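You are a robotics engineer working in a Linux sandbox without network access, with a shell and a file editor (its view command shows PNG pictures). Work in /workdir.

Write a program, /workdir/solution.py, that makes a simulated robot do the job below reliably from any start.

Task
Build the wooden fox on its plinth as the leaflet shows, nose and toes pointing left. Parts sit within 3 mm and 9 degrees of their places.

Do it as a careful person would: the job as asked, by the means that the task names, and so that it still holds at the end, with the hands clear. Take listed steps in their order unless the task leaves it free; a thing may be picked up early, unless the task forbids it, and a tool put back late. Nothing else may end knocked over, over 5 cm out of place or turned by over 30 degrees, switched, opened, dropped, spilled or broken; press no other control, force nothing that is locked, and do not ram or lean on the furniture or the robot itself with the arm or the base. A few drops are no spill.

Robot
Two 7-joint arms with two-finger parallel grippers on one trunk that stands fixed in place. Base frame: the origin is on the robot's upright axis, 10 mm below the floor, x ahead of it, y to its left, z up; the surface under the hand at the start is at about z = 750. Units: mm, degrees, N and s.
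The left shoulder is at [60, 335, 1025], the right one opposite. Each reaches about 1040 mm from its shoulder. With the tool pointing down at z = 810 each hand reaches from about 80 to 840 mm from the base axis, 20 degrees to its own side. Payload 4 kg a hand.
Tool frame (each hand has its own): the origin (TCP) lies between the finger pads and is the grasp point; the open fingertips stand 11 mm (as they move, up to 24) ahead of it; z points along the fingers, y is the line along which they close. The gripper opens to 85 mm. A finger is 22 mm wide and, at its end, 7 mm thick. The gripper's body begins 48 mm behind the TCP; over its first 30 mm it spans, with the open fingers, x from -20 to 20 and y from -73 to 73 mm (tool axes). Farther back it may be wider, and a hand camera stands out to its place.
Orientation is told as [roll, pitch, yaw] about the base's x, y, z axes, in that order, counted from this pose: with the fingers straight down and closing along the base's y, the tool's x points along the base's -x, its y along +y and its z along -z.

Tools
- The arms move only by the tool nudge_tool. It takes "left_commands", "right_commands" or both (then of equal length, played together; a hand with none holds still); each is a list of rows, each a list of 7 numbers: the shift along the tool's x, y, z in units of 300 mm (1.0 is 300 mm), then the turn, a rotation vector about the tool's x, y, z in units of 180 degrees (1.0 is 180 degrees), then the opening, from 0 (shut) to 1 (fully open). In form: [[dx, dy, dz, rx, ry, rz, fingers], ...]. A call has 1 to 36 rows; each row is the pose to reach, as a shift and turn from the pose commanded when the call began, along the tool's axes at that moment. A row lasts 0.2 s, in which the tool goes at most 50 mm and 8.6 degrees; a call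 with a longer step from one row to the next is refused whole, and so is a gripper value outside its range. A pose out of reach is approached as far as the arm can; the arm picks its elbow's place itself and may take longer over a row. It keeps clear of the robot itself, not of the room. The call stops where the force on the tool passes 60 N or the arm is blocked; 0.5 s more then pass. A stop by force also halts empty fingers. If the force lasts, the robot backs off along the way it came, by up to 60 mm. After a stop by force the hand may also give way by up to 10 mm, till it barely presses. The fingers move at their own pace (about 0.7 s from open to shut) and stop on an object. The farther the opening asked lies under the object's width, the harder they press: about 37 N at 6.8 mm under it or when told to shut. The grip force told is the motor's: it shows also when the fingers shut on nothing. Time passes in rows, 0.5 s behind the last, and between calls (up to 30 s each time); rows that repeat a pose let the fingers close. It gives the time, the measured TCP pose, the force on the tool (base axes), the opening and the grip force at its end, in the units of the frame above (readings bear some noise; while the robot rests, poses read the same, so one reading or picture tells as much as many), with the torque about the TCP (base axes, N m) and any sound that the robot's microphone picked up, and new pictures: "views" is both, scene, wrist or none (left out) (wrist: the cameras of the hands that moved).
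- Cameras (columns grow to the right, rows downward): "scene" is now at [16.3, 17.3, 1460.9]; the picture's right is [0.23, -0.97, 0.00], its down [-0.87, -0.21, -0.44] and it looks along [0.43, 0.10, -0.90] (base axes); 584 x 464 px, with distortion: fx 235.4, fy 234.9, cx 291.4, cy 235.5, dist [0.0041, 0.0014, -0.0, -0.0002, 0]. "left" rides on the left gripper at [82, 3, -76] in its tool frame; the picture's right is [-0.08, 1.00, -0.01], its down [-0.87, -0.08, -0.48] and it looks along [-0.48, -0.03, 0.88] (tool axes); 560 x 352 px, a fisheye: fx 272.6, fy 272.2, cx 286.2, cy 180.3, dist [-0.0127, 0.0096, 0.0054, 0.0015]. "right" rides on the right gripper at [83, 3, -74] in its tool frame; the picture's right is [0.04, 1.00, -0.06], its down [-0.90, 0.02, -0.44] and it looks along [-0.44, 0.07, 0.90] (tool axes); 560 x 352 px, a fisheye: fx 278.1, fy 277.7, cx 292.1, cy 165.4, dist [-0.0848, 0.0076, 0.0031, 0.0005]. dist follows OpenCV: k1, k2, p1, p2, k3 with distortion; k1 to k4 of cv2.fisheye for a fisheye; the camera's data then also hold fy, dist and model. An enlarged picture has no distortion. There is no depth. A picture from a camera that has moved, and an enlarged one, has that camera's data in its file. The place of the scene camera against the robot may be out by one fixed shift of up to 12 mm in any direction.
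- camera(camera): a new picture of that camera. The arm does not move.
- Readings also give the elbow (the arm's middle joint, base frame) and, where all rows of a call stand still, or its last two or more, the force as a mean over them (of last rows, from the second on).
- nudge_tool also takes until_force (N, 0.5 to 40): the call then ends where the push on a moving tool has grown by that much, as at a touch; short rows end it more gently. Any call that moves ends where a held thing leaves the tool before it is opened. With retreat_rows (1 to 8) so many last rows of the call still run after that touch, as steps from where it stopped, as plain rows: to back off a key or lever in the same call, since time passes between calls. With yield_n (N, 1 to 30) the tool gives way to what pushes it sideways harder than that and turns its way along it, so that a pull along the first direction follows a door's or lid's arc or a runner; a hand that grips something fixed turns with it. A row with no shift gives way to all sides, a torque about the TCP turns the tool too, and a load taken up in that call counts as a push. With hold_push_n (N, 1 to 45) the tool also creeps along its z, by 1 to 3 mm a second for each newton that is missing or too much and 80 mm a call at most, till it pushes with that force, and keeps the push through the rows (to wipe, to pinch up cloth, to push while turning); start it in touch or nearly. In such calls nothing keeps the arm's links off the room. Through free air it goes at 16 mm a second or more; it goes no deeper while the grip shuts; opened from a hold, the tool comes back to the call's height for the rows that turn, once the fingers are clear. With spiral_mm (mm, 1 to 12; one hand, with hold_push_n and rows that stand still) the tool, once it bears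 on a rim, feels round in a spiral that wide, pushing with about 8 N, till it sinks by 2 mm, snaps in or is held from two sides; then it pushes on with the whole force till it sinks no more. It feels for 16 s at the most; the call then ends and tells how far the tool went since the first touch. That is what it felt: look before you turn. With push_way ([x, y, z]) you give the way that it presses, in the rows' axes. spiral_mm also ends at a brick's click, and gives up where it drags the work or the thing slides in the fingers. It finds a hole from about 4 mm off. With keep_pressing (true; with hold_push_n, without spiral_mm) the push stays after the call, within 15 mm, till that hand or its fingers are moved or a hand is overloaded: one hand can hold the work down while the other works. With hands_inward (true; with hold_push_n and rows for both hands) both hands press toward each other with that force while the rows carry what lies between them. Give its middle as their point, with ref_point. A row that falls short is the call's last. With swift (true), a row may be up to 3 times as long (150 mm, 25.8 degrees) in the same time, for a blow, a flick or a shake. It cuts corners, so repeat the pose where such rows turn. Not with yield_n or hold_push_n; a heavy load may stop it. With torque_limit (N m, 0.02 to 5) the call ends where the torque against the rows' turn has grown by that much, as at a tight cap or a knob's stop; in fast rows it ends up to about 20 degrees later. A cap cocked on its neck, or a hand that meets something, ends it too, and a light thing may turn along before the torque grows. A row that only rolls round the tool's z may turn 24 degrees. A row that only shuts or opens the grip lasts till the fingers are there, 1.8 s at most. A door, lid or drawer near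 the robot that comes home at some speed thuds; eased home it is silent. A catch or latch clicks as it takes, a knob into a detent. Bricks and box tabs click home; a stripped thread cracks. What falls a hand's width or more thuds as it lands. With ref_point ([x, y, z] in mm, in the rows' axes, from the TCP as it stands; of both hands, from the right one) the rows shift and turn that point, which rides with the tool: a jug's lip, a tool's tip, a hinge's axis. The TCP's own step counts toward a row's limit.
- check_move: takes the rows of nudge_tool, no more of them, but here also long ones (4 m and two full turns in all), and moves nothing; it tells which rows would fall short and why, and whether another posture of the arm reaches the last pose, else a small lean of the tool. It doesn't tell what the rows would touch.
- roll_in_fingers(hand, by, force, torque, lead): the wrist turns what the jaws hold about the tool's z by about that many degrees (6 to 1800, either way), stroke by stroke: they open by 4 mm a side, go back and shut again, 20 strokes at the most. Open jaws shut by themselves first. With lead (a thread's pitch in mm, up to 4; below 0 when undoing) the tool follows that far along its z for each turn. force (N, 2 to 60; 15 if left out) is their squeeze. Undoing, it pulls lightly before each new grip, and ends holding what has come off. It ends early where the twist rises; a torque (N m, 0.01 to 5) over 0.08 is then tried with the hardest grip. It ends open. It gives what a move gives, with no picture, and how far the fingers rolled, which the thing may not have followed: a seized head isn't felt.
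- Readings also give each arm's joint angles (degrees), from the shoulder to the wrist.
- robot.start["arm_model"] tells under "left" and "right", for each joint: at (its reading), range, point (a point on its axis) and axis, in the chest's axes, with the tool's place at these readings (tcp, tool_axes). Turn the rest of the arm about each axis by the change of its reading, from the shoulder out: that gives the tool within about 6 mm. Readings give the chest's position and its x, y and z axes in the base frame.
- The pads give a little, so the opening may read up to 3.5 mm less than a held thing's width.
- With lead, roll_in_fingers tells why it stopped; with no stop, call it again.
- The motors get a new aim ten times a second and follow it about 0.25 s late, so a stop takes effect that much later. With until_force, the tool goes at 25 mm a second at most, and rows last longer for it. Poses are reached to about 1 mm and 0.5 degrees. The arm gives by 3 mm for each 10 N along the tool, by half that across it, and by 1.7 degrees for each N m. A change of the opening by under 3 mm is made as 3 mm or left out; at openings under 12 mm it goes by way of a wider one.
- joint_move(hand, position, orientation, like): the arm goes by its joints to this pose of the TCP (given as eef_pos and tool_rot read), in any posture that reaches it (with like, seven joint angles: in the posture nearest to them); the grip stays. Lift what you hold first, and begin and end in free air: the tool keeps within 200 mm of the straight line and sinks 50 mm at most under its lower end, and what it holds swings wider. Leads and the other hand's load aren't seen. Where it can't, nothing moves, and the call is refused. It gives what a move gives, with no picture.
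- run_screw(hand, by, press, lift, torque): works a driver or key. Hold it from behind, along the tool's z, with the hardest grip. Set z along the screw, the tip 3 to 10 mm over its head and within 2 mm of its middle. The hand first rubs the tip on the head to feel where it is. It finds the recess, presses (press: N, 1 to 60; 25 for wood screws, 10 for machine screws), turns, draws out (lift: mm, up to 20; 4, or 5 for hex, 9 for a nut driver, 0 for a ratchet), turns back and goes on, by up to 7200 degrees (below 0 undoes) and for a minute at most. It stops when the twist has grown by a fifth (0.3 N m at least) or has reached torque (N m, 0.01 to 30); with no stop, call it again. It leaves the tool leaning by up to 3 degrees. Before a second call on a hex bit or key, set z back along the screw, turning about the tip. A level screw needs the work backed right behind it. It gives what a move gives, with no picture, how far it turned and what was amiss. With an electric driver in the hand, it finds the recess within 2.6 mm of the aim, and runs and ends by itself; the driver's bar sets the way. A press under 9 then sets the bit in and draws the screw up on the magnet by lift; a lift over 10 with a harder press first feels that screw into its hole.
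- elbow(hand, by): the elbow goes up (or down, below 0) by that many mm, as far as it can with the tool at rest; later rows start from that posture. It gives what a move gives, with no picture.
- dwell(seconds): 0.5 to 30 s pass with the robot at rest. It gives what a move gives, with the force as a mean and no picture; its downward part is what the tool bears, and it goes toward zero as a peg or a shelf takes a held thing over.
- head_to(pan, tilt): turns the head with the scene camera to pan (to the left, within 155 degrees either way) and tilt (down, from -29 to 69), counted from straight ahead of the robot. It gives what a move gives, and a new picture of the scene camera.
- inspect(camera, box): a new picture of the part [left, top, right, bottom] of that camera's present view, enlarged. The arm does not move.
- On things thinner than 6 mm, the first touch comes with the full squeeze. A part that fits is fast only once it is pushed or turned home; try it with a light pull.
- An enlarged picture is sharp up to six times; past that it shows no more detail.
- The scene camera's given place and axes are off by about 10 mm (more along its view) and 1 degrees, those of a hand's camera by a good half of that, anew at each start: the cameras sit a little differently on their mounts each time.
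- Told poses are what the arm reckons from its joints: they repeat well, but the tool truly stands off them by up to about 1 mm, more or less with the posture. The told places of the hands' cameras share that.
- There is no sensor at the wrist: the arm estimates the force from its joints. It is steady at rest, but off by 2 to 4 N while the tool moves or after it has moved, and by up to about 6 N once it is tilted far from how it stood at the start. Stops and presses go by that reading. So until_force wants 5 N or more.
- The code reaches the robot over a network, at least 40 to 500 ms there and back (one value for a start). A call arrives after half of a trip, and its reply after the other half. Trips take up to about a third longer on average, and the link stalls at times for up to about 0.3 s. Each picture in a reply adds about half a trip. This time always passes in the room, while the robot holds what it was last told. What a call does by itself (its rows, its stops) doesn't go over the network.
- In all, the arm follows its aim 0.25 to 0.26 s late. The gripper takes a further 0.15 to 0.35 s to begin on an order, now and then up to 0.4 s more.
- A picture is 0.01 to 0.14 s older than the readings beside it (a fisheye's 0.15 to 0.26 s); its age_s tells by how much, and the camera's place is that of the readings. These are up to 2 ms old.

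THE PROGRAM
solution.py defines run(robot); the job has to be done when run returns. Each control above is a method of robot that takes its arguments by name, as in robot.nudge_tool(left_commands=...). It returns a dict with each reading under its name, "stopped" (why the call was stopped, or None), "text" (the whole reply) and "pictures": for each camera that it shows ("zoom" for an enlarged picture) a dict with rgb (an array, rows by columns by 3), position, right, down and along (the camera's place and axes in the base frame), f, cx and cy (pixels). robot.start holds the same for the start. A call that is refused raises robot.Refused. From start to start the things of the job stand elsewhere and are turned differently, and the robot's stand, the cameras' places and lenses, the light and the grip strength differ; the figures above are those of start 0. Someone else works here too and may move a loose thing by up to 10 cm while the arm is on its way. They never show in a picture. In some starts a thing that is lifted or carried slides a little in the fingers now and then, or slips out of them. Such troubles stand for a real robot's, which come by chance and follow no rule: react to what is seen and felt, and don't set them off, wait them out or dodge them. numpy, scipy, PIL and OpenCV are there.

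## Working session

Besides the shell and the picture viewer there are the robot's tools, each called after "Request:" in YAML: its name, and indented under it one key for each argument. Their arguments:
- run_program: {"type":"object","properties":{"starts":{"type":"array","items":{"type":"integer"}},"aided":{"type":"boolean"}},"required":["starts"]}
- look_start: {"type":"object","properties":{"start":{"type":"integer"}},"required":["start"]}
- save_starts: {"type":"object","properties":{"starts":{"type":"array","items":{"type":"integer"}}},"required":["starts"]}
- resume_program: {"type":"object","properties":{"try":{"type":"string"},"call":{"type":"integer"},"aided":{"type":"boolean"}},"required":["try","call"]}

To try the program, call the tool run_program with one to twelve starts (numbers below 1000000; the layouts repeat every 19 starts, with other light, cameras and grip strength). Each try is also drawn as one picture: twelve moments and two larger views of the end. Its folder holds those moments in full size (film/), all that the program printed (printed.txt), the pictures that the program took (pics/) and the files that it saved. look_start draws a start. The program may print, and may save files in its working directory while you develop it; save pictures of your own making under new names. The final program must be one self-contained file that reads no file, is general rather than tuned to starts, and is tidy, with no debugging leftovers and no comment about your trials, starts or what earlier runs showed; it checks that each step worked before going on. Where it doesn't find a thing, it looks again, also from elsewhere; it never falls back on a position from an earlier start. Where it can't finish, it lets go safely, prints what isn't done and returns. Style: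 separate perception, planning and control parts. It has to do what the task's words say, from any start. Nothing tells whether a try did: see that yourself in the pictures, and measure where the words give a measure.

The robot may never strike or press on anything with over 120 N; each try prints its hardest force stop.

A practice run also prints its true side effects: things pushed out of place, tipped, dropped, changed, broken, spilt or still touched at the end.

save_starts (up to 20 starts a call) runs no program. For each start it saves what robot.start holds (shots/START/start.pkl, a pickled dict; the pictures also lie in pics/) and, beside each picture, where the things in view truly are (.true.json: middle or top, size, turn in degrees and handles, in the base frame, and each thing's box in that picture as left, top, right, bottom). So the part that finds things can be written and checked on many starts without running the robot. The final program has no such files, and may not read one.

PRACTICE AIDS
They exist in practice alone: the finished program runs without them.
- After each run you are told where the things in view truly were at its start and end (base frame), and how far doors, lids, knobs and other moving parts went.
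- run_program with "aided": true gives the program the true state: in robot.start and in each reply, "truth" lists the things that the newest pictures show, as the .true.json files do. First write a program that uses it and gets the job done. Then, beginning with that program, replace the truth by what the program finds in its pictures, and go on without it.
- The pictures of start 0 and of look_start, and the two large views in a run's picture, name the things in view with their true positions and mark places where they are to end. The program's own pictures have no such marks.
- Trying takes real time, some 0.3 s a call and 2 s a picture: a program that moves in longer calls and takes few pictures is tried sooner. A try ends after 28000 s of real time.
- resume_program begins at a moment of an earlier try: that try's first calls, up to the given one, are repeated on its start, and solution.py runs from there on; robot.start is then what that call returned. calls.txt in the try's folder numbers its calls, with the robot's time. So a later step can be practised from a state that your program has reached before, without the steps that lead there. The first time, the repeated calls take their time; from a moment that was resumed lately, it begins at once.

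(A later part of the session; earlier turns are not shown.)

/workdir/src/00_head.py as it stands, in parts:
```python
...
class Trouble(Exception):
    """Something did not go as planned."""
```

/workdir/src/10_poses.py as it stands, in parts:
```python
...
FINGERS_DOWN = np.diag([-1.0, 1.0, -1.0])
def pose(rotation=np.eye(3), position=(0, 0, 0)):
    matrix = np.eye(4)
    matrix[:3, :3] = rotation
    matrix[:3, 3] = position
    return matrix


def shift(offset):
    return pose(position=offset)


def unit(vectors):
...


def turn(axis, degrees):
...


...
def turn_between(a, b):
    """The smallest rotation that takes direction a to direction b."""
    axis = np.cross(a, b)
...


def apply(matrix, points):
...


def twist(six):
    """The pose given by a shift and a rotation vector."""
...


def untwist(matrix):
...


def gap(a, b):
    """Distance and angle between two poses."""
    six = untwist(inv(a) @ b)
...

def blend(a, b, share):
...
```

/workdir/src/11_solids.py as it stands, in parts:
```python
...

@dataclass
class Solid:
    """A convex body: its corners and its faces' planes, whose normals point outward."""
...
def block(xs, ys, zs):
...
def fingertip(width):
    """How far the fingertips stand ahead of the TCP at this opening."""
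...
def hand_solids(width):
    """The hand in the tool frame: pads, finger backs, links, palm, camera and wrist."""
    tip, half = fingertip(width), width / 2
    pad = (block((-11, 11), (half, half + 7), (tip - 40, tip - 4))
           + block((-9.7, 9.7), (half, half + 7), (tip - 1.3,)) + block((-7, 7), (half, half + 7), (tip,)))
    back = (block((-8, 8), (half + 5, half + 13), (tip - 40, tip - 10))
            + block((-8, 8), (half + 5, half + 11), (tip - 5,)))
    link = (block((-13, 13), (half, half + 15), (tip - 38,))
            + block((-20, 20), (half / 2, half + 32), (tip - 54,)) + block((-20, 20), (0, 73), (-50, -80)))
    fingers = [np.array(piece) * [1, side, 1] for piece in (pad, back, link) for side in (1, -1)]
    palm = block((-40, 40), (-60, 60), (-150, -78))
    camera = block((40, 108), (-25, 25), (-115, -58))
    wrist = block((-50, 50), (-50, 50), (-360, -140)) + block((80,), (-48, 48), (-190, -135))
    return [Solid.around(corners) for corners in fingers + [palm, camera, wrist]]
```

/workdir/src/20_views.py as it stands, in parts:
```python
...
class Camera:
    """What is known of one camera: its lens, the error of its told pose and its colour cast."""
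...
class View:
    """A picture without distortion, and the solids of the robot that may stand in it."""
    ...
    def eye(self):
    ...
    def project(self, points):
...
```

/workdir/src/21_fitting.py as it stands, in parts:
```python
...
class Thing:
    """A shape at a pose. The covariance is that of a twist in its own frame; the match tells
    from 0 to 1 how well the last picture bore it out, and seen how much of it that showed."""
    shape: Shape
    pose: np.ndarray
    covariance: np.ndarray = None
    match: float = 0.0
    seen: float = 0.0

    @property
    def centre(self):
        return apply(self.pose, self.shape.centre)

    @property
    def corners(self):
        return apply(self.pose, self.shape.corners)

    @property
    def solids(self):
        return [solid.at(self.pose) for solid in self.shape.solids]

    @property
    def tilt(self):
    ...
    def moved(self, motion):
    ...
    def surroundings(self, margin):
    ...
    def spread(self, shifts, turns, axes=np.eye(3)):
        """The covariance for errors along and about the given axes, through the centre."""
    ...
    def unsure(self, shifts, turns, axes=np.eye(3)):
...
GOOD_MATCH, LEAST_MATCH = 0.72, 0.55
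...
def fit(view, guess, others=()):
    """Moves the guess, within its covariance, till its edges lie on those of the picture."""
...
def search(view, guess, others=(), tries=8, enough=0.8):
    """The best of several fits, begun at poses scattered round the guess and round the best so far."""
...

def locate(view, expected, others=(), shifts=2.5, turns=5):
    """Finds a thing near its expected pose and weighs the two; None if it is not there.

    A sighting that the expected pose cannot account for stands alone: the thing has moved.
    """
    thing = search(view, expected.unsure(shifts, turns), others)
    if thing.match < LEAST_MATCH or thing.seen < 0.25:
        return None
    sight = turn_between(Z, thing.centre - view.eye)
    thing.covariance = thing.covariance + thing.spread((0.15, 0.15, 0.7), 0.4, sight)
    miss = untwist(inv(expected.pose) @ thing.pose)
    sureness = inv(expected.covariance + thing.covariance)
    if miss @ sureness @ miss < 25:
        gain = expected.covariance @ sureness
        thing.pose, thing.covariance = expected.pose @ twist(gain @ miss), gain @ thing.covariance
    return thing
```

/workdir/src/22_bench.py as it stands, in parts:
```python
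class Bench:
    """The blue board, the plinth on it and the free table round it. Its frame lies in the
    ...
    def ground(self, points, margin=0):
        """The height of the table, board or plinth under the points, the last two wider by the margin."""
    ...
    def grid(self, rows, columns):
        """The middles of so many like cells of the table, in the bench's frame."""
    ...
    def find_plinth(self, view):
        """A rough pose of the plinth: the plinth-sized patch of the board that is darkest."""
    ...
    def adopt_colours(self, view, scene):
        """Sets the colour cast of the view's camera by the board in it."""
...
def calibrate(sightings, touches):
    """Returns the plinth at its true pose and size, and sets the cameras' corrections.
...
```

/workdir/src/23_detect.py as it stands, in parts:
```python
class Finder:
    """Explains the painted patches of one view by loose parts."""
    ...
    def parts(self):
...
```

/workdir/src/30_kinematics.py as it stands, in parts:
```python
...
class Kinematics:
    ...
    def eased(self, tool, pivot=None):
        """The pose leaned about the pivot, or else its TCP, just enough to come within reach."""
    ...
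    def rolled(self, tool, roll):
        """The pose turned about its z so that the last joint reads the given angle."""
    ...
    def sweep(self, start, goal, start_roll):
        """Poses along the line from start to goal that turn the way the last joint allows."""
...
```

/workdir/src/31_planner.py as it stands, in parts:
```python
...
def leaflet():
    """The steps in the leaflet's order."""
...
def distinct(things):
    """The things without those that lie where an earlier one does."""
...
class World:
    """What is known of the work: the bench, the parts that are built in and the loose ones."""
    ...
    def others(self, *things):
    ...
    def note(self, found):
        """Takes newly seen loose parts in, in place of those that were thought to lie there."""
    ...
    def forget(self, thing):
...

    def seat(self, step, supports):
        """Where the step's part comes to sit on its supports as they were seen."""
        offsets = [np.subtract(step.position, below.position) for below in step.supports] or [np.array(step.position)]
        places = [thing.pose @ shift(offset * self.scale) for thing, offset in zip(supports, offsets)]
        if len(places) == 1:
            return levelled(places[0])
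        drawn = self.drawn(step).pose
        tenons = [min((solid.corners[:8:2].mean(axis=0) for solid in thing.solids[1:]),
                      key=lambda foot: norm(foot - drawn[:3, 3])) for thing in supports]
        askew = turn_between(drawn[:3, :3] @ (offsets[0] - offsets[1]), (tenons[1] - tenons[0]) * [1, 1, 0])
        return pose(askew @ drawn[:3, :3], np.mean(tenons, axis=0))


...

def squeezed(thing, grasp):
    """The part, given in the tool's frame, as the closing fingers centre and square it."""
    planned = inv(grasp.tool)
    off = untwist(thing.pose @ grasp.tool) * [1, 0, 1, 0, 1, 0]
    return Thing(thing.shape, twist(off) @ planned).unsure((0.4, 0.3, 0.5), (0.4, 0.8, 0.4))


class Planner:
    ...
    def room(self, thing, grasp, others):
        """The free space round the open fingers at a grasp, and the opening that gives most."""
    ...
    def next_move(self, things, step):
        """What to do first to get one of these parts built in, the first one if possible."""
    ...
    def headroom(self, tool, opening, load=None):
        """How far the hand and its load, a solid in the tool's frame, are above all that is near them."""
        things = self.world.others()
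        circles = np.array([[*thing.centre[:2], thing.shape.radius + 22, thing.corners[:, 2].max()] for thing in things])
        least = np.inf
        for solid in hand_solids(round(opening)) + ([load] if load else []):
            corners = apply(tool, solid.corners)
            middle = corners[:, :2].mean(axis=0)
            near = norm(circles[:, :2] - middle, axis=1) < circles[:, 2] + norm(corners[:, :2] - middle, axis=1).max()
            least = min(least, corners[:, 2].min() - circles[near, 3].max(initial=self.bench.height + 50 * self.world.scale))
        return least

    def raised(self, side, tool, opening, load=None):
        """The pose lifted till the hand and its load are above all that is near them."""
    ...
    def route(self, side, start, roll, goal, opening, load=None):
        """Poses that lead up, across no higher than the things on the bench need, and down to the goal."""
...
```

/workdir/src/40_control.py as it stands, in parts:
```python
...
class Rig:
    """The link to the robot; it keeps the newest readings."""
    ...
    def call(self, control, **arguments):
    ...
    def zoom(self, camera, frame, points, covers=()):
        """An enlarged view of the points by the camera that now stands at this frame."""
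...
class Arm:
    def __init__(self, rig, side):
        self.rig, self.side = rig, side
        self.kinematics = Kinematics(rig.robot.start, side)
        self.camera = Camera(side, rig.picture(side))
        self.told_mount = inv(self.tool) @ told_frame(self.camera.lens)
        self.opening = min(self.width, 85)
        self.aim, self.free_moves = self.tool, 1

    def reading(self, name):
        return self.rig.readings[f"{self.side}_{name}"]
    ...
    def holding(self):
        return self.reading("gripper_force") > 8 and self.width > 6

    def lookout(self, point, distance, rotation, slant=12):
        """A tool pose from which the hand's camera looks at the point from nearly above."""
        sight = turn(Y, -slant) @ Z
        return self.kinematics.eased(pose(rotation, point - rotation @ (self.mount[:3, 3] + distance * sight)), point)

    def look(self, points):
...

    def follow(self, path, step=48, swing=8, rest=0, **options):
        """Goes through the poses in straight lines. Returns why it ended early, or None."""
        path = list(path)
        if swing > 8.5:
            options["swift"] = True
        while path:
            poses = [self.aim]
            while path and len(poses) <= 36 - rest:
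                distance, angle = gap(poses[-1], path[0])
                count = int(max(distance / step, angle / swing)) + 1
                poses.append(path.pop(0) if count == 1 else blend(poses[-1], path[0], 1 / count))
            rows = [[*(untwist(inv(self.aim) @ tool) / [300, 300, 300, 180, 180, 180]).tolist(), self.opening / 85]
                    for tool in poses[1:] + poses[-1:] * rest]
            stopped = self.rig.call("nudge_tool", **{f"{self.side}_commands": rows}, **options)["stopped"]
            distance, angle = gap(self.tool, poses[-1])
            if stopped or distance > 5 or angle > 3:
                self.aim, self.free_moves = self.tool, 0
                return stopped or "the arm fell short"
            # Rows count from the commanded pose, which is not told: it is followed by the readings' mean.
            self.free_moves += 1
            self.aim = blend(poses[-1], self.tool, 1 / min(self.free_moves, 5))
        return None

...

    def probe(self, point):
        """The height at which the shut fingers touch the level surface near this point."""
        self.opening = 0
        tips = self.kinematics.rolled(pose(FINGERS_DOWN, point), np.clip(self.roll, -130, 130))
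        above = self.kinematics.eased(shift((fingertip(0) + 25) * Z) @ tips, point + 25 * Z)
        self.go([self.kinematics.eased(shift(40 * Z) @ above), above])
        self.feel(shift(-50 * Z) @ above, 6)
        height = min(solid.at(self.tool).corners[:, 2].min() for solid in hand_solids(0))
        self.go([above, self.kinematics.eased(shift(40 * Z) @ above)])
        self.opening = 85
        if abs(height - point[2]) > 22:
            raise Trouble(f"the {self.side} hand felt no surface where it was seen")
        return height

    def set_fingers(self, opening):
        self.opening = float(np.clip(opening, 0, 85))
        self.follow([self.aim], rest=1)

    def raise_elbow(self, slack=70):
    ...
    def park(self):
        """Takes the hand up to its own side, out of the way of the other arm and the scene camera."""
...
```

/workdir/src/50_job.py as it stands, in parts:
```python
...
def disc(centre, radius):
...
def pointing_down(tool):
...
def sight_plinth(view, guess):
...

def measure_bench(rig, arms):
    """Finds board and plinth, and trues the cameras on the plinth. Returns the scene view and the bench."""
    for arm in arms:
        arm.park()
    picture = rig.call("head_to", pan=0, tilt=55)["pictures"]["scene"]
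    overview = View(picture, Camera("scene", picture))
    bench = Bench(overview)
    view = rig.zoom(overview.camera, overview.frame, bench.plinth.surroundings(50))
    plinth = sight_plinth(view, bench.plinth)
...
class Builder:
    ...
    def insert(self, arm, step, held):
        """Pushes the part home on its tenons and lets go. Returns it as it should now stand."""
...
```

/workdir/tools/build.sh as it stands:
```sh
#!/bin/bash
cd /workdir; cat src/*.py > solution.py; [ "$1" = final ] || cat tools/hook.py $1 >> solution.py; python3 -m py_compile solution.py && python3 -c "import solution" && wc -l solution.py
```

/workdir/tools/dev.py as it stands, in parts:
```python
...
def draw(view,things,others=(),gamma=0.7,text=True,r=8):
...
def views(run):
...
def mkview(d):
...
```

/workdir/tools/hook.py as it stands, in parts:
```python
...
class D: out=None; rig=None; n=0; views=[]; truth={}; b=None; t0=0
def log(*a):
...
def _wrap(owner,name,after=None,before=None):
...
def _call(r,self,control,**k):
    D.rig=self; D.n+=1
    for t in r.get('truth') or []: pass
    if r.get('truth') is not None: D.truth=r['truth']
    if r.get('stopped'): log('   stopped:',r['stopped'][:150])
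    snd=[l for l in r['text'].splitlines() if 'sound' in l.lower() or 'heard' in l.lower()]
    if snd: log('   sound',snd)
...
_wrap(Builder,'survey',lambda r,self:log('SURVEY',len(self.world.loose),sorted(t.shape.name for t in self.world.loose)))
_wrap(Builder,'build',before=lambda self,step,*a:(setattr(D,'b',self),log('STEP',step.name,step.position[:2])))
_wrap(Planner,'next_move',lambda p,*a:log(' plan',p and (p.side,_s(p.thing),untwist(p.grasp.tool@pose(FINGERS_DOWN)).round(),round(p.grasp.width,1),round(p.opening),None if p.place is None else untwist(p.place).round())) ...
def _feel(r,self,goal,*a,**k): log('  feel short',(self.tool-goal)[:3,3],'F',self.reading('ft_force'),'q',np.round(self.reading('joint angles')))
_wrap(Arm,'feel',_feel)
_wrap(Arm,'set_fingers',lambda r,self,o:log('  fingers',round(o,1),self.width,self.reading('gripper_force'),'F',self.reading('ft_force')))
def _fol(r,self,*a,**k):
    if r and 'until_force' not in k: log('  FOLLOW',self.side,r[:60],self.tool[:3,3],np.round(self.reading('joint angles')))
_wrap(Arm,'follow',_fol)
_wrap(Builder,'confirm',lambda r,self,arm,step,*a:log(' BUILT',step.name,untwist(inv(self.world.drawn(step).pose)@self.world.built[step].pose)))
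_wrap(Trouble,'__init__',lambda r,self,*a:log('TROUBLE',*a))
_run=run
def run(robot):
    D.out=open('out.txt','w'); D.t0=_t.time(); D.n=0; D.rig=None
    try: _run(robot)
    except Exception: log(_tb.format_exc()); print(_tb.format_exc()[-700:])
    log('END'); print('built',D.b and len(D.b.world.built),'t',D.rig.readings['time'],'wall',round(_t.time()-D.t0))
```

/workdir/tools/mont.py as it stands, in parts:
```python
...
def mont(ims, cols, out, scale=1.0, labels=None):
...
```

```bash
cd /workdir && cut -c1-200 runs/013_start25/out.txt | grep -v "parts scene\| cal \| plinth " | head -75; grep " cal " runs/013_start25/out.txt | tail -1; cat > tmp/k.py <<'E'
import sys; sys.path.insert(0,'/workdir/tools')
from dev import *
V=views('013_start25'); ims=[]
for n,l in V.items():
    d=l[0]
    if d['kind']=='hand':
        v=mkview(d); im=draw(v,[])
        for s in v.covers: cv2.polylines(im,[cv2.convexHull(v.project(s.corners).astype(np.int32))],True,(0,255,0),1)
        ims.append(im); print(apply(inv(d['tool']),v.eye))
mont(ims,2,'/workdir/tmp/a.png',1.2)
E
python3 tmp/k.py
```

```text
[  29.7   17 #16]    stopped: stopped in row 18 (left hand): the force on the tool changed by as much as was asked; the commanded pose now lies on the row's line, as far along as t
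[  29.7   17 #16]   feel short [-0.11  0.16 19.88] F [-0.5, -0.4, 2.5] q [ 55.  68.  53.  55. -50.  76. -85.]
[  54.9   32 #28]    stopped: stopped in row 16 (right hand): the force on the tool changed by as much as was asked; the commanded pose now lies on the row's line, as far along as 
[  54.9   32 #28]   feel short [ 0.3   0.65 24.9 ] F [0.3, -1.2, 1.0] q [  5.  64. -50.  70.  48.  66.  75.]
[  80.0   44 #39] STEP paw (0, 18)
[  85.0   61 #50] SURVEY 17 ['back', 'chest', 'ear', 'ear', 'foreleg', 'foreleg', 'haunch', 'head', 'neck', 'paw', 'paw', 'paw', 'paw', 'tail', 'thigh', 'thigh', 'tip']
[  85.0   62 #50]  plan ('left', 'paw@[417.  311.5 739. ] yaw -68.2 tilt 1.1 m0.82 s1.00', array([  3.,  -0.,  36.,  16.,  -0., 179.]), np.float64(15.8), 25, None)
[ 102.2   64 #52]  parts left foreleg@[371.8 318.1 742. ] yaw 105.3 tilt 0.1 m0.82 s1.00; paw@[411.3 314.3 742. ] yaw -69.2 tilt 0.1 m0.77 s1.00
[ 102.2   64 #52]  plan ('left', 'paw@[411.3 314.3 742. ] yaw -69.2 tilt 0.1 m0.77 s1.00', array([  3.,  -0.,  36.,  16.,  -0., 179.]), np.float64(15.8), 25, None)
[ 106.4   66 #54]   locate paw@[411.3 314.1 741.5] yaw -68.7 tilt 0.2 m0.90 s1.00 miss [ 0.13 -0.08 -0.47  0.08 -0.06  0.46]
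[ 111.6   68 #56]   feel short [-0.14  0.03 -0.03] F [0.7, -0.5, 1.8] q [ 35.  40.  36. 120. -25.  33.  85.]
[ 113.1   69 #57]   fingers 7.8 16.0 14.7 F [0.7, -0.6, 1.8]
[ 117.1   73 #59]   locate plinth@[585.3 -14.8 742.1] yaw -87.2 tilt 0.3 m0.97 s0.41 miss [-0.55  0.21 -0.06  0.09 -0.25 -0.1 ]
[ 117.1   74 #60]   locate paw@[601.4  21.3 803.1] yaw -86.9 tilt 0.3 m0.75 s1.00 miss [-0.21 -0.01 -0.11  0.22 -0.19  0.2 ]
[ 142.2  100 #77] PROFILE paw [0, 0] 
 [[ 8.   6.   5.   4.   3.   2.   1.   0.  -1.  -2.  -4.   0.   3.   6.  12. ]
 [-0.1 -0.  -0.1 -0.4 -0.1 -0.  -0.   0.1  0.2  0.2  0.2  0.2 -0.3 -0.   0.2]
 [-0.4  0.1  0.3  0.4  0.1  0.2  0.2  0.3  0.1  0.1  0.1 -0.1 -0.2  0.  -0.1]
 [ 7.4  6.1  4.6  3.6  2.8  1.6  1.7 -0.3 -0.5 -0.5 -0.5 -0.5  1.4  4.5 11.1]
 [ 1.1  0.7  1.   1.   1.1  1.8  1.8  0.8  0.1 -0.5 -1.4  0.3  0.5  0.3  0.8]
 [-0.1 -0.5 -0.7 -0.9 -1.  -0.8 -0.6 -0.8  0.6  1.   1.6 -0.7 -0.2 -1.3  0.4]
 [ 1.3  1.6  2.2  2.1  2.1  2.2  2.3  1.5  3.8  5.3  8.2  2.8 -0.3 -0.4  0.5]]
[ 163.9  128 #93] PROFILE paw [1, 0] 
 [[ 8.   6.   5.   4.   3.   2.   1.   0.  -1.  -2.  -4.   0.   3.   6.  12. ]
 [ 1.3  1.1  0.3  0.4  0.4  0.4  0.4  0.3  0.4  0.5  0.5  0.5  1.1  2.5  2.1]
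 [ 0.3  0.   0.  -0.1 -0.1  0.2  0.2  0.1 -0.1 -0.1 -0.1 -0.2 -0.3 -0.5  0.2]
 [ 7.1  6.5  5.6  5.5  5.5 -0.5 -0.5 -0.5 -0.7 -0.7 -0.7 -0.7 -0.2  6.7 11.4]
 [ 0.1 -0.7 -0.4 -1.9 -2.3 -1.9 -1.7 -2.9 -4.7 -5.5 -6.6 -4.8 -3.1 -0.9  1.3]
 [ 0.1  0.  -0.4  0.3  0.8  0.  -0.1  0.1  0.   0.4  1.1  0.3 -0.8 -2.  -1.3]
 [ 0.9  3.5  3.4  5.   6.4  0.4  0.8  2.3  4.1  5.7  8.6  2.8  0.1  1.7  0.4]]
[ 186.5  157 #109] PROFILE paw [0, 1] 
 [[ 8.   6.   5.   4.   3.   2.   1.   0.  -1.  -2.  -4.   0.   3.   6.  12. ]
 [ 0.7  1.1  0.7  0.8  1.   0.8  0.8  0.8  0.8  0.8  0.8  0.7 -0.4 -0.3 -0. ]
 [ 1.2  0.7  0.6  0.6  0.5  0.9  0.9  0.8  0.6  0.5  0.3  0.4  1.   1.5  0.9]
 [ 7.   5.8  5.7  5.7  5.3  0.3  0.3  0.2 -0.7 -0.7 -1.2 -1.2 -0.6  6.  11.8]
 [ 0.7  1.6  3.3  2.3  2.5  3.4  3.5  3.5  3.9  3.6  2.7  5.2  3.5 -2.3 -0.1]
 [-1.4 -2.1 -1.7 -1.9 -1.3 -2.3 -2.4 -1.4 -1.4 -1.2 -0.4 -1.  -0.7 -0.5 -0.3]
 [ 1.7  3.3  3.8  5.5  6.1  3.2  3.3  3.3  3.3  4.7  8.2  2.8  0.2  0.3  1.3]]
[ 208.6  187 #125] PROFILE paw [0, 0] 
 [[ 8.   6.   5.   4.   3.   2.   1.   0.  -1.  -2.  -4.   0.   3.   6.  12. ]
 [ 0.5  0.4 -0.7 -0.7 -0.6 -0.6 -0.9 -0.7 -0.8 -0.8 -0.8 -0.6  0.8  1.4  1.1]
 [ 0.3  0.2  1.4  1.4  1.3  0.8  0.8  0.7  0.8  0.7  0.6  0.5 -0.1 -0.4 -1.5]
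 [ 7.9  6.8  3.7  3.7  3.6  3.3  1.7  0.9 -0.2 -1.  -1.2 -1.2  0.3  3.9 12. ]
 [ 0.6 -0.1 -1.7 -1.6 -3.2 -3.7 -2.7 -3.  -3.  -5.1 -6.7 -4.3 -0.7  0.5  0. ]
 [ 1.   0.8  1.1  1.1  2.8  3.1  2.5  3.1  3.   4.6  5.8  4.2  3.3  3.5 -0.4]
 [ 0.8  3.3  0.7  1.   3.8  4.8  3.8  4.5  4.5  6.4  9.6  3.7 -0.7 -0.3  0.1]]
[ 211.4  190 #126]   feel short [ 0.96 -0.55  4.8 ] F [-3.0, 4.1, 9.9] q [ 47.  67.  34.  45. -23.  79.  63.]
[ 213.1  191 #127]   fingers 23.0 23.0 0.0 F [-0.2, 0.0, 1.2]
[ 214.9  192 #128]   FOLLOW left the arm fell short [603.1 -26.3 834.4] [ 46.  65.  33.  41. -22.  84.  61.]
[ 214.9  192 #128] TROUBLE the left arm did not get through: the arm fell short
[ 214.9  192 #128]  plan ('left', 'paw@[426.3  13.8 742. ] yaw -121.3 tilt 0.1 m0.77 s1.00', array([-6.,  0., 35.,  0.,  0.,  0.]), np.float64(15.8), 21, None)
[ 222.0  196 #131]  parts left paw@[423.6  14.5 741.8] yaw -120.1 tilt 0.0 m0.86 s1.00; paw@[391.4  24.8 741.9] yaw 78.2 tilt 0.1 m0.81 s1.00
[ 222.0  196 #131]  plan ('left', 'paw@[423.6  14.5 741.8] yaw -120.1 tilt 0.0 m0.86 s1.00', array([-6.,  0., 35.,  0.,  0.,  0.]), np.float64(15.8), 21, None)
[ 225.7  198 #133]   locate paw@[423.8  14.7 741.3] yaw -120.3 tilt 0.1 m0.88 s1.00 miss [-0.25  0.16 -0.51 -0.01  0.11 -0.22]
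[ 231.1  200 #135]   feel short [ 0.    0.26 -0.75] F [0.4, 0.2, 2.0] q [ 52.  44.  18. 100. -19.  40. -83.]
[ 232.7  201 #136]   fingers 7.8 16.0 14.7 F [0.8, -0.1, 2.0]
[ 235.9  204 #138]   locate plinth@[586.2 -14.9 742. ] yaw -87.5 tilt 0.2 m0.77 s0.38 miss [-0.36  1.07 -0.19 -0.11  0.16 -0.35]
[ 235.9  205 #139]   locate paw@[604.5 -51.4 803.7] yaw -87.5 tilt 0.4 m0.70 s1.00 miss [-0.03 -0.01 -0.36 -0.01  0.4  -0.07]
[ 238.4  207 #140]   FOLLOW left the arm fell short [606.   -6.4 817.4] [  42.   58.   27.   58.  -25.   68. -110.]
[ 238.4  207 #140] TROUBLE the left arm did not get through: the arm fell short
[ 241.3  210 #141]   FOLLOW left the arm fell short [424.1  18.7 791.9] [ 53.  42.  19.  99. -18.  42. -85.]
[ 241.3  210 #141] TROUBLE the left arm did not get through: the arm fell short
[ 241.3  210 #141]  plan ('left', 'paw@[391.4  24.8 741.9] yaw 78.2 tilt 0.1 m0.81 s1.00', array([-6.,  0., 35.,  0.,  0.,  0.]), np.float64(15.8), 30, None)
[ 245.7  215 #143]  parts left paw@[363.7 -25.6 746.2] yaw -57.8 tilt 100.5 m0.60 s0.60; paw@[391.5  26.4 741.9] yaw 78.7 tilt 0.1 m0.85 s1.00
[ 245.7  215 #143]  plan ('left', 'paw@[391.5  26.4 741.9] yaw 78.7 tilt 0.1 m0.85 s1.00', array([-1.,  0., 35.,  0.,  0.,  0.]), np.float64(15.8), 30, None)
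[ 249.4  216 #145]   locate paw@[391.4  26.4 741.7] yaw 78.7 tilt 0.1 m0.91 s1.00 miss [-0.1   0.06 -0.15 -0.03  0.03 -0.09]
[ 254.8  218 #147]   feel short [ 0.43  0.4  -0.87] F [0.7, -1.4, 1.5] q [ 26.  44. -26. 105.  29.  38.  34.]
[ 256.4  220 #148]   fingers 7.8 16.0 18.7 F [0.9, -1.3, 1.7]
[ 261.3  224 #150]   locate plinth@[586.4 -15.2 741.8] yaw -87.5 tilt 0.1 m0.80 s0.39 miss [-0.06  1.26 -0.33  0.01  0.14 -0.38]
[ 261.3  226 #151]   locate paw@[604.4 -56.9 803.3] yaw -87.4 tilt 0.4 m0.71 s1.00 miss [-0.19  0.07 -0.68 -0.11  0.36 -0.18]
[ 263.9  227 #152]   FOLLOW left the arm fell short [606.9 -11.7 816.4] [  48.   61.   41.   57.  -38.   72. -105.]
[ 263.9  227 #152] TROUBLE the left arm did not get through: the arm fell short
[ 268.5  232 #153]   FOLLOW left the arm fell short [388.3  24.7 794. ] [ 24.  42. -28. 104.  29.  41.  33.]
[ 268.5  232 #153] TROUBLE the left arm did not get through: the arm fell short
[ 268.5  232 #153] TROUBLE the paw could not be built in
[  56.0   33 #29] cal plinth@[585.1 -15.3 742.2] yaw -87.1 tilt 0.0 m0.00 s0.00 0.9889 [np.float64(761.8878184939764), np.float64(761.7756370065064)] [array([-7.02, -0.47,  1.52,  0.48, -0.93, -0.09]), array([-0.46,  1.84,  6.68, -0.1 , -0.13, -0.48]), array([-0.88,  1.84, -6.98, -0.23,  0.04, -0.34])]
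[ 558.   -265.51 -149.78]
[-266.78 -556.08 -149.86]
[-555.75  267.48 -149.02]
[ 266.04  555.83 -150.19]
```

View /workdir/tmp/a.png

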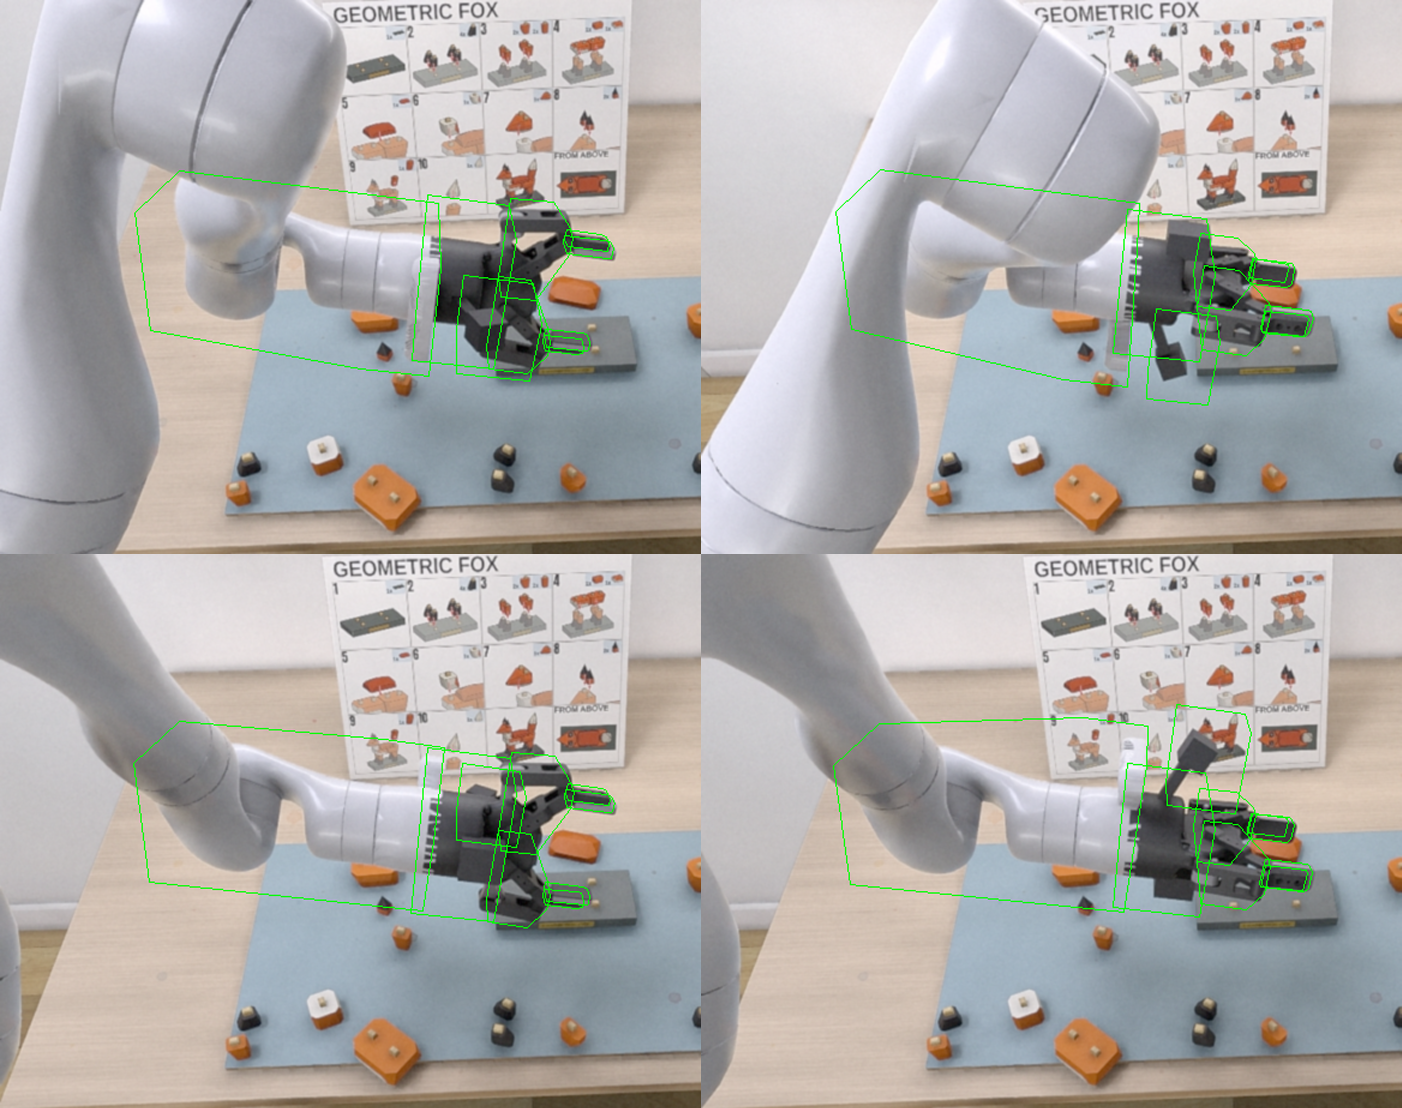

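```bash
cd /workdir && grep -rhoi ".\{0,120\}\(short\|reach\).\{0,200\}" runs/00*/printed.txt runs/00*/out.txt runs/010*/out.txt runs/011*/out.txt 2>/dev/null | grep -i "command" | sort | uniq | head -5; grep -h "stopped" runs/01[01]*/out.txt | head -3 | cut -c1-500
```

```text
(no output)
```

```bash
cd /workdir && python3 - <<'E'
p='src/11_solids.py'; s=open(p).read()
s=s.replace("palm = block((-40, 40), (-60, 60), (-150, -78))","palm = block((-40, 40), (-50, 50), (-150, -78)) + block((-57,), (-27, 27), (-122, -68))")
open(p,'w').write(s)

p='src/21_fitting.py'; s=open(p).read()
a=s.index('def locate(')
s=s[:a]+'''def locate(view, expected, others=(), shifts=2.5, turns=5, axes=np.eye(3)):
    """Finds a thing near its expected pose and weighs the two; None if it is not there.

    A sighting that the expected pose cannot account for stands alone: the thing has moved.
    """
    near = fit(view, expected.unsure(1, 1.5), others)
    far = near if near.match > 0.8 else search(view, expected.unsure(shifts, turns, axes), others)
    thing = far if far.match > near.match + 0.05 else near
    if thing.match < (0.45 if thing is near else LEAST_MATCH) or thing.seen < 0.1:
        return None
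    sight = turn_between(Z, thing.centre - view.eye)
    thing.covariance = thing.covariance + thing.spread((0.15, 0.15, 0.7), 0.6, sight)
    miss = untwist(inv(expected.pose) @ thing.pose)
    sureness = inv(expected.covariance + thing.covariance)
    if miss @ sureness @ miss < 25:
        gain = expected.covariance @ sureness
        thing.pose, thing.covariance = expected.pose @ twist(gain @ miss), gain @ thing.covariance
    return thing
'''
open(p,'w').write(s)

p='src/31_planner.py'; s=open(p).read()
a=s.index('    def seat(self'); b=s.index('@dataclass\nclass Grasp')
s=s[:a]+'''    def supports(self, step):
        return [self.built[below] for below in step.supports] or [self.bench.plinth]

    def seat(self, step, supports):
        """Where the step's part comes to sit on its supports as they were seen."""
        def tenon(thing):
            return min((solid.corners.mean(axis=0) for solid in thing.solids[1:]), key=lambda at: norm(at - drawn[:3, 3]))

        drawn = self.drawn(step).pose
        ideal = [self.drawn(below) for below in step.supports] or [self.bench.plinth]
        return shift(np.mean([tenon(seen) - tenon(planned) for seen, planned in zip(supports, ideal)], axis=0)) @ drawn

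    def in_place(self, thing, step):
        seat = self.seat(step, self.supports(step))
        misses = [gap(thing.pose @ pose(turn(Z, yaw)), seat) for yaw in {0, 180 * thing.shape.reversible}]
        return thing.shape.name == step.name and any(distance < 2.8 and angle < 7 for distance, angle in misses)

    def build_in(self, thing, step):
        self.forget(thing)
        self.built[step] = thing

    def doubt(self, step):
        """Counts the step's part and those on it as loose, so that they get looked at again."""
        for above in [other for other in self.built if step in other.supports]:
            self.doubt(above)
        if step in self.built:
            self.note([self.built.pop(step)])

    def candidates(self, step):
        """The loose parts that can serve for the step; one that lies on the plinth has to go first."""
        things = [thing for thing in self.loose if thing.shape.name == step.name]
        return [thing for thing in things if self.bench.ground(thing.centre) > self.bench.height + 1] or things


'''+s[b:]
open(p,'w').write(s)

p='src/40_control.py'; s=open(p).read()
s=s.replace('''        self.aim, self.free_moves = self.tool, 1
''','''        self.aim, self.free_moves = self.tool, 1
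        self.held = None
''')
a=s.index('            stopped = self.rig.call("nudge_tool"'); b=s.index('    def probe(')
s=s[:a]+'''            reply = self.rig.call("nudge_tool", **{f"{self.side}_commands": rows}, **options)
            if reply["stopped"]:
                self.aim, self.free_moves = self.tool, 0
                return reply["stopped"]
            # Rows count from the commanded pose, which is not told: in free air it is the readings' mean.
            self.aim = poses[-1]
            if free and self.force < 9:
                distance, angle = gap(self.tool, self.aim)
                self.free_moves = self.free_moves + 1 if distance < 1.5 and angle < 1 else 1
                self.aim = blend(self.aim, self.tool, 1 / min(self.free_moves, 5))
        return None

    def go(self, path, **options):
        """Goes through free air to the last of the poses."""
        stopped = self.follow(path, free=True, **options)
        if not stopped and gap(self.aim, path[-1])[0] > 1.5:
            stopped = self.follow(path[-1:], free=True, **options)
        if stopped or gap(self.tool, path[-1])[0] > 5:
            raise Trouble(f"the {self.side} arm did not get through: {stopped or 'it fell short'}")

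    def feel(self, goal, force):
        """Goes gently toward the goal till it is there or meets that much force."""
        self.follow([goal], step=4, until_force=force)

'''+s[b:]
s=s.replace("swing=8, rest=0, **options):","swing=8, rest=0, free=False, **options):")
s=s.replace('''    @property
    def roll(self):''','''    @property
    def force(self):
        return norm(self.reading("ft_force"))

    @property
    def roll(self):''')
s=s.replace('''    def lookout(self, point, distance, rotation, slant=12):
        """A tool pose from which the hand's camera looks at the point from nearly above."""
        sight = turn(Y, -slant) @ Z
''','''    def lookout(self, point, distance, rotation, slant=12, aside=0):
        """A tool pose from which the hand's camera sees the point at these angles to the fingers."""
        sight = turn(Y, -slant) @ turn(X, aside) @ Z
''')
s=s.replace('''    def set_fingers(self''','''    def grope(self, radius, force):
        """Bears down on a rim and feels round till what is held sinks in."""
        self.follow([self.aim], rest=1, hold_push_n=force, spiral_mm=radius, push_way=(-self.aim[2, :3]).tolist())
        self.aim, self.free_moves = self.tool, 0

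    def set_fingers(self''')
s=s.replace('''self.reading("gripper_force") > 8 and''','''self.reading("gripper_force") > 4 and''')
open(p,'w').write(s)

p='src/50_job.py'; s=open(p).read()
s=s[:s.index('def measure_bench')]+'''# Roll of the hand, distance and sideways angle of the views by which a hand's camera is trued.
PLINTH_VIEWS = [(130, 290, 0), (45, 250, 30), (45, 250, -30), (-45, 250, -30), (-45, 250, 30), (-130, 190, 0)]


def measure_bench(rig, arms):
    """Finds board and plinth, and trues the cameras on the plinth. Returns the scene view and the bench."""
    for arm in arms:
        arm.park()
    picture = rig.call("head_to", pan=0, tilt=55)["pictures"]["scene"]
    overview = View(picture, Camera("scene", picture))
    bench = Bench(overview)
    view = rig.zoom(overview.camera, overview.frame, bench.plinth.surroundings(50))
    plinth = sight_plinth(view, bench.plinth)
    sightings, touches = [(view, inv(view.frame) @ plinth.pose)] * int(plinth.match > LEAST_MATCH), {}
    for arm in arms:
        way, found = (1 if arm.roll > 0 else -1), 0
        for roll, distance, aside in PLINTH_VIEWS:
            centre = bench.plinth.centre
            rotation = arm.kinematics.rolled(pose(FINGERS_DOWN, centre + 150 * Z), way * roll)[:3, :3]
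            arm.go(arm.kinematics.sweep(arm.tool, arm.lookout(centre, distance, rotation, 20, aside), arm.roll), swing=20, rest=2)
            view = arm.look(bench.plinth.surroundings(15 if found else 50))
            if not found:
                bench.adopt_colours(view, overview.camera)
            plinth = sight_plinth(view, bench.plinth if found or touches else bench.find_plinth(view))
            if plinth.match > LEAST_MATCH:
                seen = inv(view.frame) @ plinth.pose
                sightings.append((view, pose(seen[:3, :3], seen[:3, 3] / plinth.shape.scale)))
                bench.plinth, found = calibrate(sightings, touches), found + 1
        if found < 2:
            raise Trouble(f"the {arm.side} camera does not find the plinth")
        touches[arm.camera] = arm.probe(np.r_[bench.plinth.centre[:2], bench.plinth.solids[0].corners[:, 2].max()])
        bench.plinth = calibrate(sightings, touches)
        arm.park()
    return overview, Bench(overview, bench.plinth)


class Builder:
    def __init__(self, robot):
        self.rig = Rig(robot)
        self.arms = {side: Arm(self.rig, side) for side in ("left", "right")}
        self.overview, self.bench = measure_bench(self.rig, self.arms.values())
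        self.world = World(self.bench)
        self.planner = Planner(self.world, {side: arm.kinematics for side, arm in self.arms.items()})
        self.taken_from = None

    def travel(self, arm, goal):
        for other in self.arms.values():
            if other is not arm:
                other.park()
        arm.go(self.planner.route(arm.side, arm.aim, arm.roll, goal, arm.width, arm.held), swing=20, rest=2)
        arm.raise_elbow()

    # ---- finding parts ----

    def survey(self):
        """Looks over the whole table with the scene camera, tile by tile."""
        for arm in self.arms.values():
            arm.park()
        covers, found = [solid for arm in self.arms.values() for solid in arm.solids], []
        for middle in self.bench.grid(2, 5):
            points = apply(self.bench.frame, middle + block((-160, 160), (-190, 190), (0,)))
            found += self.parts_in(self.rig.zoom(self.overview.camera, self.overview.frame, points, covers))
        self.world.loose = distinct(self.world.loose + sorted(found, key=lambda thing: -thing.match * thing.seen))

    def parts_in(self, view):
        world = self.world
        return Finder(view, list(world.shapes.values()), self.bench, world.built.values(), world.loose).parts()

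    def look_over(self, arm, point, rotation, distance=300, radius=125):
        self.travel(arm, self.planner.raised(arm.side, arm.lookout(point, distance, rotation), arm.opening))
        return self.parts_in(arm.look(disc(point, radius)))

    def seek(self, step):
        """Looks for the step's part with the scene camera, and then from close by with the hands' cameras."""
        self.survey()
        for point in apply(self.bench.frame, self.bench.grid(3, 8)):
            if self.world.candidates(step):
                return
            arm = self.arms["left" if point[1] > 0 else "right"]
            arm.opening = 85
            rotation = arm.kinematics.rolled(pose(FINGERS_DOWN, point + 200 * Z), 90)[:3, :3]
            self.world.note(self.look_over(arm, point, rotation))
        if not self.world.candidates(step):
            raise Trouble(f"no {step.name} is to be seen")

    def choose(self, step):
        """The next plan for the step, made on a close look by the hand that is to carry it out.
        None if that look finds the part in its place."""
        world, found, seen_from = self.world, [], None
        for looks in range(8):
            if not world.candidates(step):
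                self.seek(step)
            things = sorted(world.candidates(step), key=lambda thing: thing not in found)
            plan = self.planner.next_move(things, step)
            if plan is None:
                raise Trouble(f"there is no way to take the {step.name}")
            arm, rotation = self.arms[plan.side], pointing_down(plan.thing.pose @ plan.grasp.tool)
            turned = gap(pose(rotation), pose(pointing_down(arm.tool)))[1]
            if plan.thing in found and arm is seen_from and (turned < 45 or looks > 2):
                return plan
            arm.opening = plan.opening
            found, seen_from = self.look_over(arm, plan.thing.centre, rotation, 180, plan.thing.shape.radius + 40), arm
            world.forget(plan.thing)
            world.note(found)
            for thing in found:
                if world.in_place(thing, step):
                    return world.build_in(thing, step)
        raise Trouble(f"the {step.name} is not where it was seen")

    # ---- handling parts ----

    def pick(self, arm, plan):
        grasp, name = plan.grasp, plan.thing.shape.name
        arm.opening = plan.opening
        back = shift((apply(inv(grasp.tool), plan.thing.shape.corners)[:, 2].min() - fingertip(plan.opening) - 10) * Z)
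        self.travel(arm, plan.thing.pose @ grasp.tool @ back)
        thing = locate(arm.look(plan.thing.surroundings(10)), plan.thing.unsure((0.3, 0.3, 0.6), (0.3, 0.3, 1)),
                       self.world.others(plan.thing))
        if thing is None or gap(thing.pose, plan.thing.pose)[0] > 4:
            raise Trouble(f"the {name} has moved")
        tool = thing.pose @ grasp.tool
        arm.feel(shift(-1.5 * grasp.flush * Z) @ tool, 8)
        if gap(arm.tool, tool)[0] < 3:
            arm.set_fingers(grasp.width - 5 if grasp.flush else 0)
        if not arm.holding or not -5 < arm.width - grasp.width < 2.5:
            arm.set_fingers(plan.opening)
            arm.go([arm.aim @ back])
            raise Trouble(f"the fingers did not get round the {name}")
        self.world.forget(plan.thing)
        arm.held, self.taken_from = squeezed(thing.moved(inv(arm.tool)), grasp), thing.pose

    def in_hand(self, arm):
        """Looks how the part lies between the fingers now. Returns it at its pose in the room."""
        expected = arm.held.moved(arm.tool)
        seen = arm.holding and locate(arm.look(expected.surroundings(10)), expected, self.world.others(),
                                      (4, 1, 4), (2, 10, 2), arm.tool[:3, :3])
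        if not seen:
            raise Trouble(f"the {expected.shape.name} does not lie in the fingers as it should")
        arm.held = seen.moved(inv(arm.tool)).unsure(*PLAY_IN_HAND)
        return seen

    def let_go(self, arm, spare):
        """Opens the fingers and draws back. Returns the part as it was left."""
        left = arm.held.moved(arm.tool).unsure(0.7, 1.5)
        arm.set_fingers(arm.width + spare)
        arm.held = None
        self.world.note([left])
        arm.go([arm.kinematics.eased(arm.tool @ shift(-45 * Z))], rest=2)
        return left

    def lay(self, arm, place):
        """Sets the part down on the bench."""
        tool = place @ inv(arm.held.pose)
        self.travel(arm, shift(40 * Z) @ tool)
        arm.feel(shift(-1.5 * Z) @ tool, 8)
        self.let_go(arm, 14)

    def seat_seen(self, arm, step):
        """Brings the part beside its place and looks where the tenons stand."""
        world = self.world
        tool = world.drawn(step).pose @ inv(arm.held.pose)
        beside = shift(25 * Z - (25 + arm.held.corners[:, 0].max()) * unit(tool[:3, 0] * [1, 1, 0])) @ tool
        self.travel(arm, self.planner.raised(arm.side, beside, arm.width, arm.held))
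        view = arm.look(disc(world.drawn(step).pose[:3, 3], 50))
        seen = [locate(view, thing.unsure(0.8, (0.3, 0.3, 1)), [arm.held.moved(arm.tool), *world.others(thing)], 1.5, 2)
                for thing in world.supports(step)]
        for below, thing in zip(step.supports, seen):
            if thing is None or not world.in_place(thing, below):
                world.doubt(below)
                raise Trouble(f"the {below.name} under it is not in its place")
            world.built[below] = thing
        return world.seat(step, seen if all(seen) else world.supports(step))

    def insert(self, arm, step):
        """Pushes the part home on its tenons, lets go and looks whether it stays there."""
        for _ in range(3):
            seat = self.seat_seen(arm, step)
            self.in_hand(arm)
            tool = seat @ inv(arm.held.pose)
            above = arm.kinematics.eased(shift((arm.tool[2, 3] - tool[2, 3]) * Z) @ tool)
            arm.go([above])
            arm.follow([shift(12 * Z) @ tool, shift(-4 * Z) @ tool], step=4, until_force=14)
            if 2.5 < arm.tool[2, 3] - tool[2, 3] < 11:
                arm.grope(3, 10)
            if arm.tool[2, 3] - tool[2, 3] < 2.5 and self.world.in_place(self.in_hand(arm), step):
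                break
            arm.go([shift(12 * Z) @ arm.tool, above], step=12)
        else:
            raise Trouble(f"the {step.name} does not go home")
        left = self.let_go(arm, 7)
        seen = locate(arm.look(left.surroundings(10)), left, self.world.others(left))
        if seen is None or not self.world.in_place(seen, step):
            raise Trouble(f"the {step.name} is not seen in its place")
        self.world.forget(left)
        self.world.build_in(seen, step)

    def free_hands(self):
        """Puts back what a hand still holds, and looks for what has slipped out of one."""
        for arm in self.arms.values():
            if arm.held and arm.holding:
                self.lay(arm, self.taken_from)
            elif arm.held:
                below = np.r_[arm.tool[:2, 3], self.bench.height]
                arm.held = None
                arm.set_fingers(arm.width)
                self.world.note(self.look_over(arm, below, pointing_down(arm.tool)))
                self.survey()

    def attempt(self, step):
        self.free_hands()
        plan = self.choose(step)
        if plan:
            arm = self.arms[plan.side]
            self.pick(arm, plan)
            if plan.place is None:
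                self.insert(arm, step)
            else:
                self.lay(arm, plan.place)

    def build(self, steps, attempts=10):
        used = dict.fromkeys(steps, 0)
        while (step := next((step for step in steps if step not in self.world.built), None)) and used[step] < attempts:
            used[step] += 1
            try:
                self.attempt(step)
            except Trouble as trouble:
                print(f"{step.name}: {trouble}")


def run(robot):
    builder = Builder(robot)
    builder.build(leaflet())
    builder.free_hands()
    for arm in builder.arms.values():
        arm.park()
'''
open(p,'w').write(s)

p='src/31_planner.py'; s=open(p).read()
s=s.replace('''def squeezed(thing, grasp):''','''# By how much a held part may shift and turn unseen, in the tool's axes.
PLAY_IN_HAND = (0.4, 0.3, 0.5), (0.3, 0.8, 0.3)


def squeezed(thing, grasp):''').replace(".unsure((0.4, 0.3, 0.5), (0.4, 0.8, 0.4))",".unsure(*PLAY_IN_HAND)")
s=s.replace("its load, a solid in the tool's frame,","its load, a thing in the tool's frame,")
open(p,'w').write(s)

p='tools/hook.py'; s=open(p).read()
s=s.replace("_wrap(Builder,'build',before","_wrap(Builder,'attempt',before")
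s=s.replace("""_wrap(Builder,'confirm',lambda r,self,arm,step,*a:log(' BUILT',step.name,untwist(inv(self.world.drawn(step).pose)@self.world.built[step].pose)))""",
"""_wrap(World,'build_in',lambda r,self,t,step:log(' BUILT',step.name,untwist(inv(self.drawn(step).pose)@t.pose)))""")
s=s.replace("""    if r.get('stopped'): log('   stopped:',r['stopped'][:150])""","""    D.text=r['text']
    if r.get('stopped') and 'as much as was asked' not in r['stopped']: log('   stopped:',r['stopped'][:200])""")
a=s.index("def _feel("); b=s.index("_wrap(Arm,'set_fingers'")
s=s[:a]+s[b:]
a=s.index("def _fol("); b=s.index("_wrap(Arm,'follow'")
s=s[:a]+'''def _fol(r,self,path,**k):
    e=(self.tool-path[-1])[:3,3]; q=np.round(self.reading('joint angles')).astype(int)
    if 'until_force' in k: log('  feel','STOP' if r else '',e,'F',self.reading('ft_force'),'q',q)
    elif 'spiral_mm' in k: log('  SPIRAL',e,self.reading('ft_force'),D.text[:300])
    elif k.get('free') and (r or norm(e)>2): log('  FOLLOW',self.side,r and r[:60],e,self.tool[:3,3],q,self.reading('ft_force'),'' if r else D.text[:D.text.find('time')][:300])
'''+s[b:]
s=s.replace("    try: _run(robot)\n","    import builtins; globals()['print']=lambda *a,**k: builtins.print(*a,**k) if 'file' in k or a[0]=='built' else None\n    try: _run(robot)\n").replace("; print(_tb.format_exc()[-700:])","; print('built','EXC',_tb.format_exc()[-200:])")
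open(p,'w').write(s)
E
tools/build.sh
```

```text
1771 solution.py
```

Request:
run_program:
  starts: [25]
  aided: true

```text
start 25: the program ran to its end; ended at 978 s after 493 calls; force stops 0; side effects: none; picture: runs/014_start25/film.png
truly, at the start (base frame, mm): black paw middle [409.0, 319.0, 758.0], turned -69.0 degrees; black paw middle [426.0, 19.0, 758.0], turned -121.0 degrees; black paw middle [390.0, 21.0, 758.0], turned 78.0 degrees; black paw middle [416.0, -215.0, 758.0], turned 98.0 degrees; foreleg block middle [522.0, 147.0, 760.0], turned 75.0 degrees; foreleg block middle [371.0, 318.0, 760.0], turned -75.0 degrees; thigh block middle [568.0, -287.0, 760.0], turned -80.0 degrees; thigh block middle [391.0, -59.0, 760.0], turned 45.0 degrees; chest block middle [373.0, 154.0, 758.0], turned -128.0 degrees; haunch block middle [641.0, 196.0, 758.0], turned 97.0 degrees; back block middle [685.0, -76.0, 751.0], turned -105.0 degrees; neck block middle [422.0, 229.0, 758.0], turned -157.0 degrees; fox head middle [689.0, -438.0, 760.0], turned 71.0 degrees; fox ear middle [577.0, 177.0, 758.0], turned -22.0 degrees; fox ear middle [680.0, -305.0, 758.0], turned 163.0 degrees; tail block middle [620.0, -237.0, 766.0], turned 113.0 degrees
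truly, at the end (base frame, mm): black paw middle [603.0, -9.0, 777.0], turned -87.0 degrees; black paw middle [567.0, -11.0, 777.0], turned -87.0 degrees; black paw middle [607.0, -89.0, 777.0], turned -87.0 degrees; black paw middle [571.0, -90.0, 777.0], turned -87.0 degrees; foreleg block middle [568.0, -15.0, 803.0], turned 93.0 degrees; foreleg block middle [603.0, -14.0, 803.0], turned 93.0 degrees; thigh block middle [607.0, -91.0, 803.0], turned -87.0 degrees; thigh block middle [571.0, -93.0, 803.0], turned -86.0 degrees; chest block middle [586.0, -21.0, 829.0], turned -87.0 degrees; haunch block middle [589.0, -89.0, 829.0], turned -86.0 degrees; back block middle [588.0, -56.0, 847.0], turned 92.0 degrees; neck block middle [585.0, -2.0, 853.0], turned -87.0 degrees; fox head middle [585.0, 13.0, 879.0], turned -87.0 degrees; fox ear middle [599.0, 0.0, 905.0], turned -86.0 degrees; fox ear middle [572.0, -1.0, 905.0], turned 93.0 degrees; tail block middle [590.0, -110.0, 861.0], turned -88.0 degrees
built 16 t 978.3 wall 1020
```

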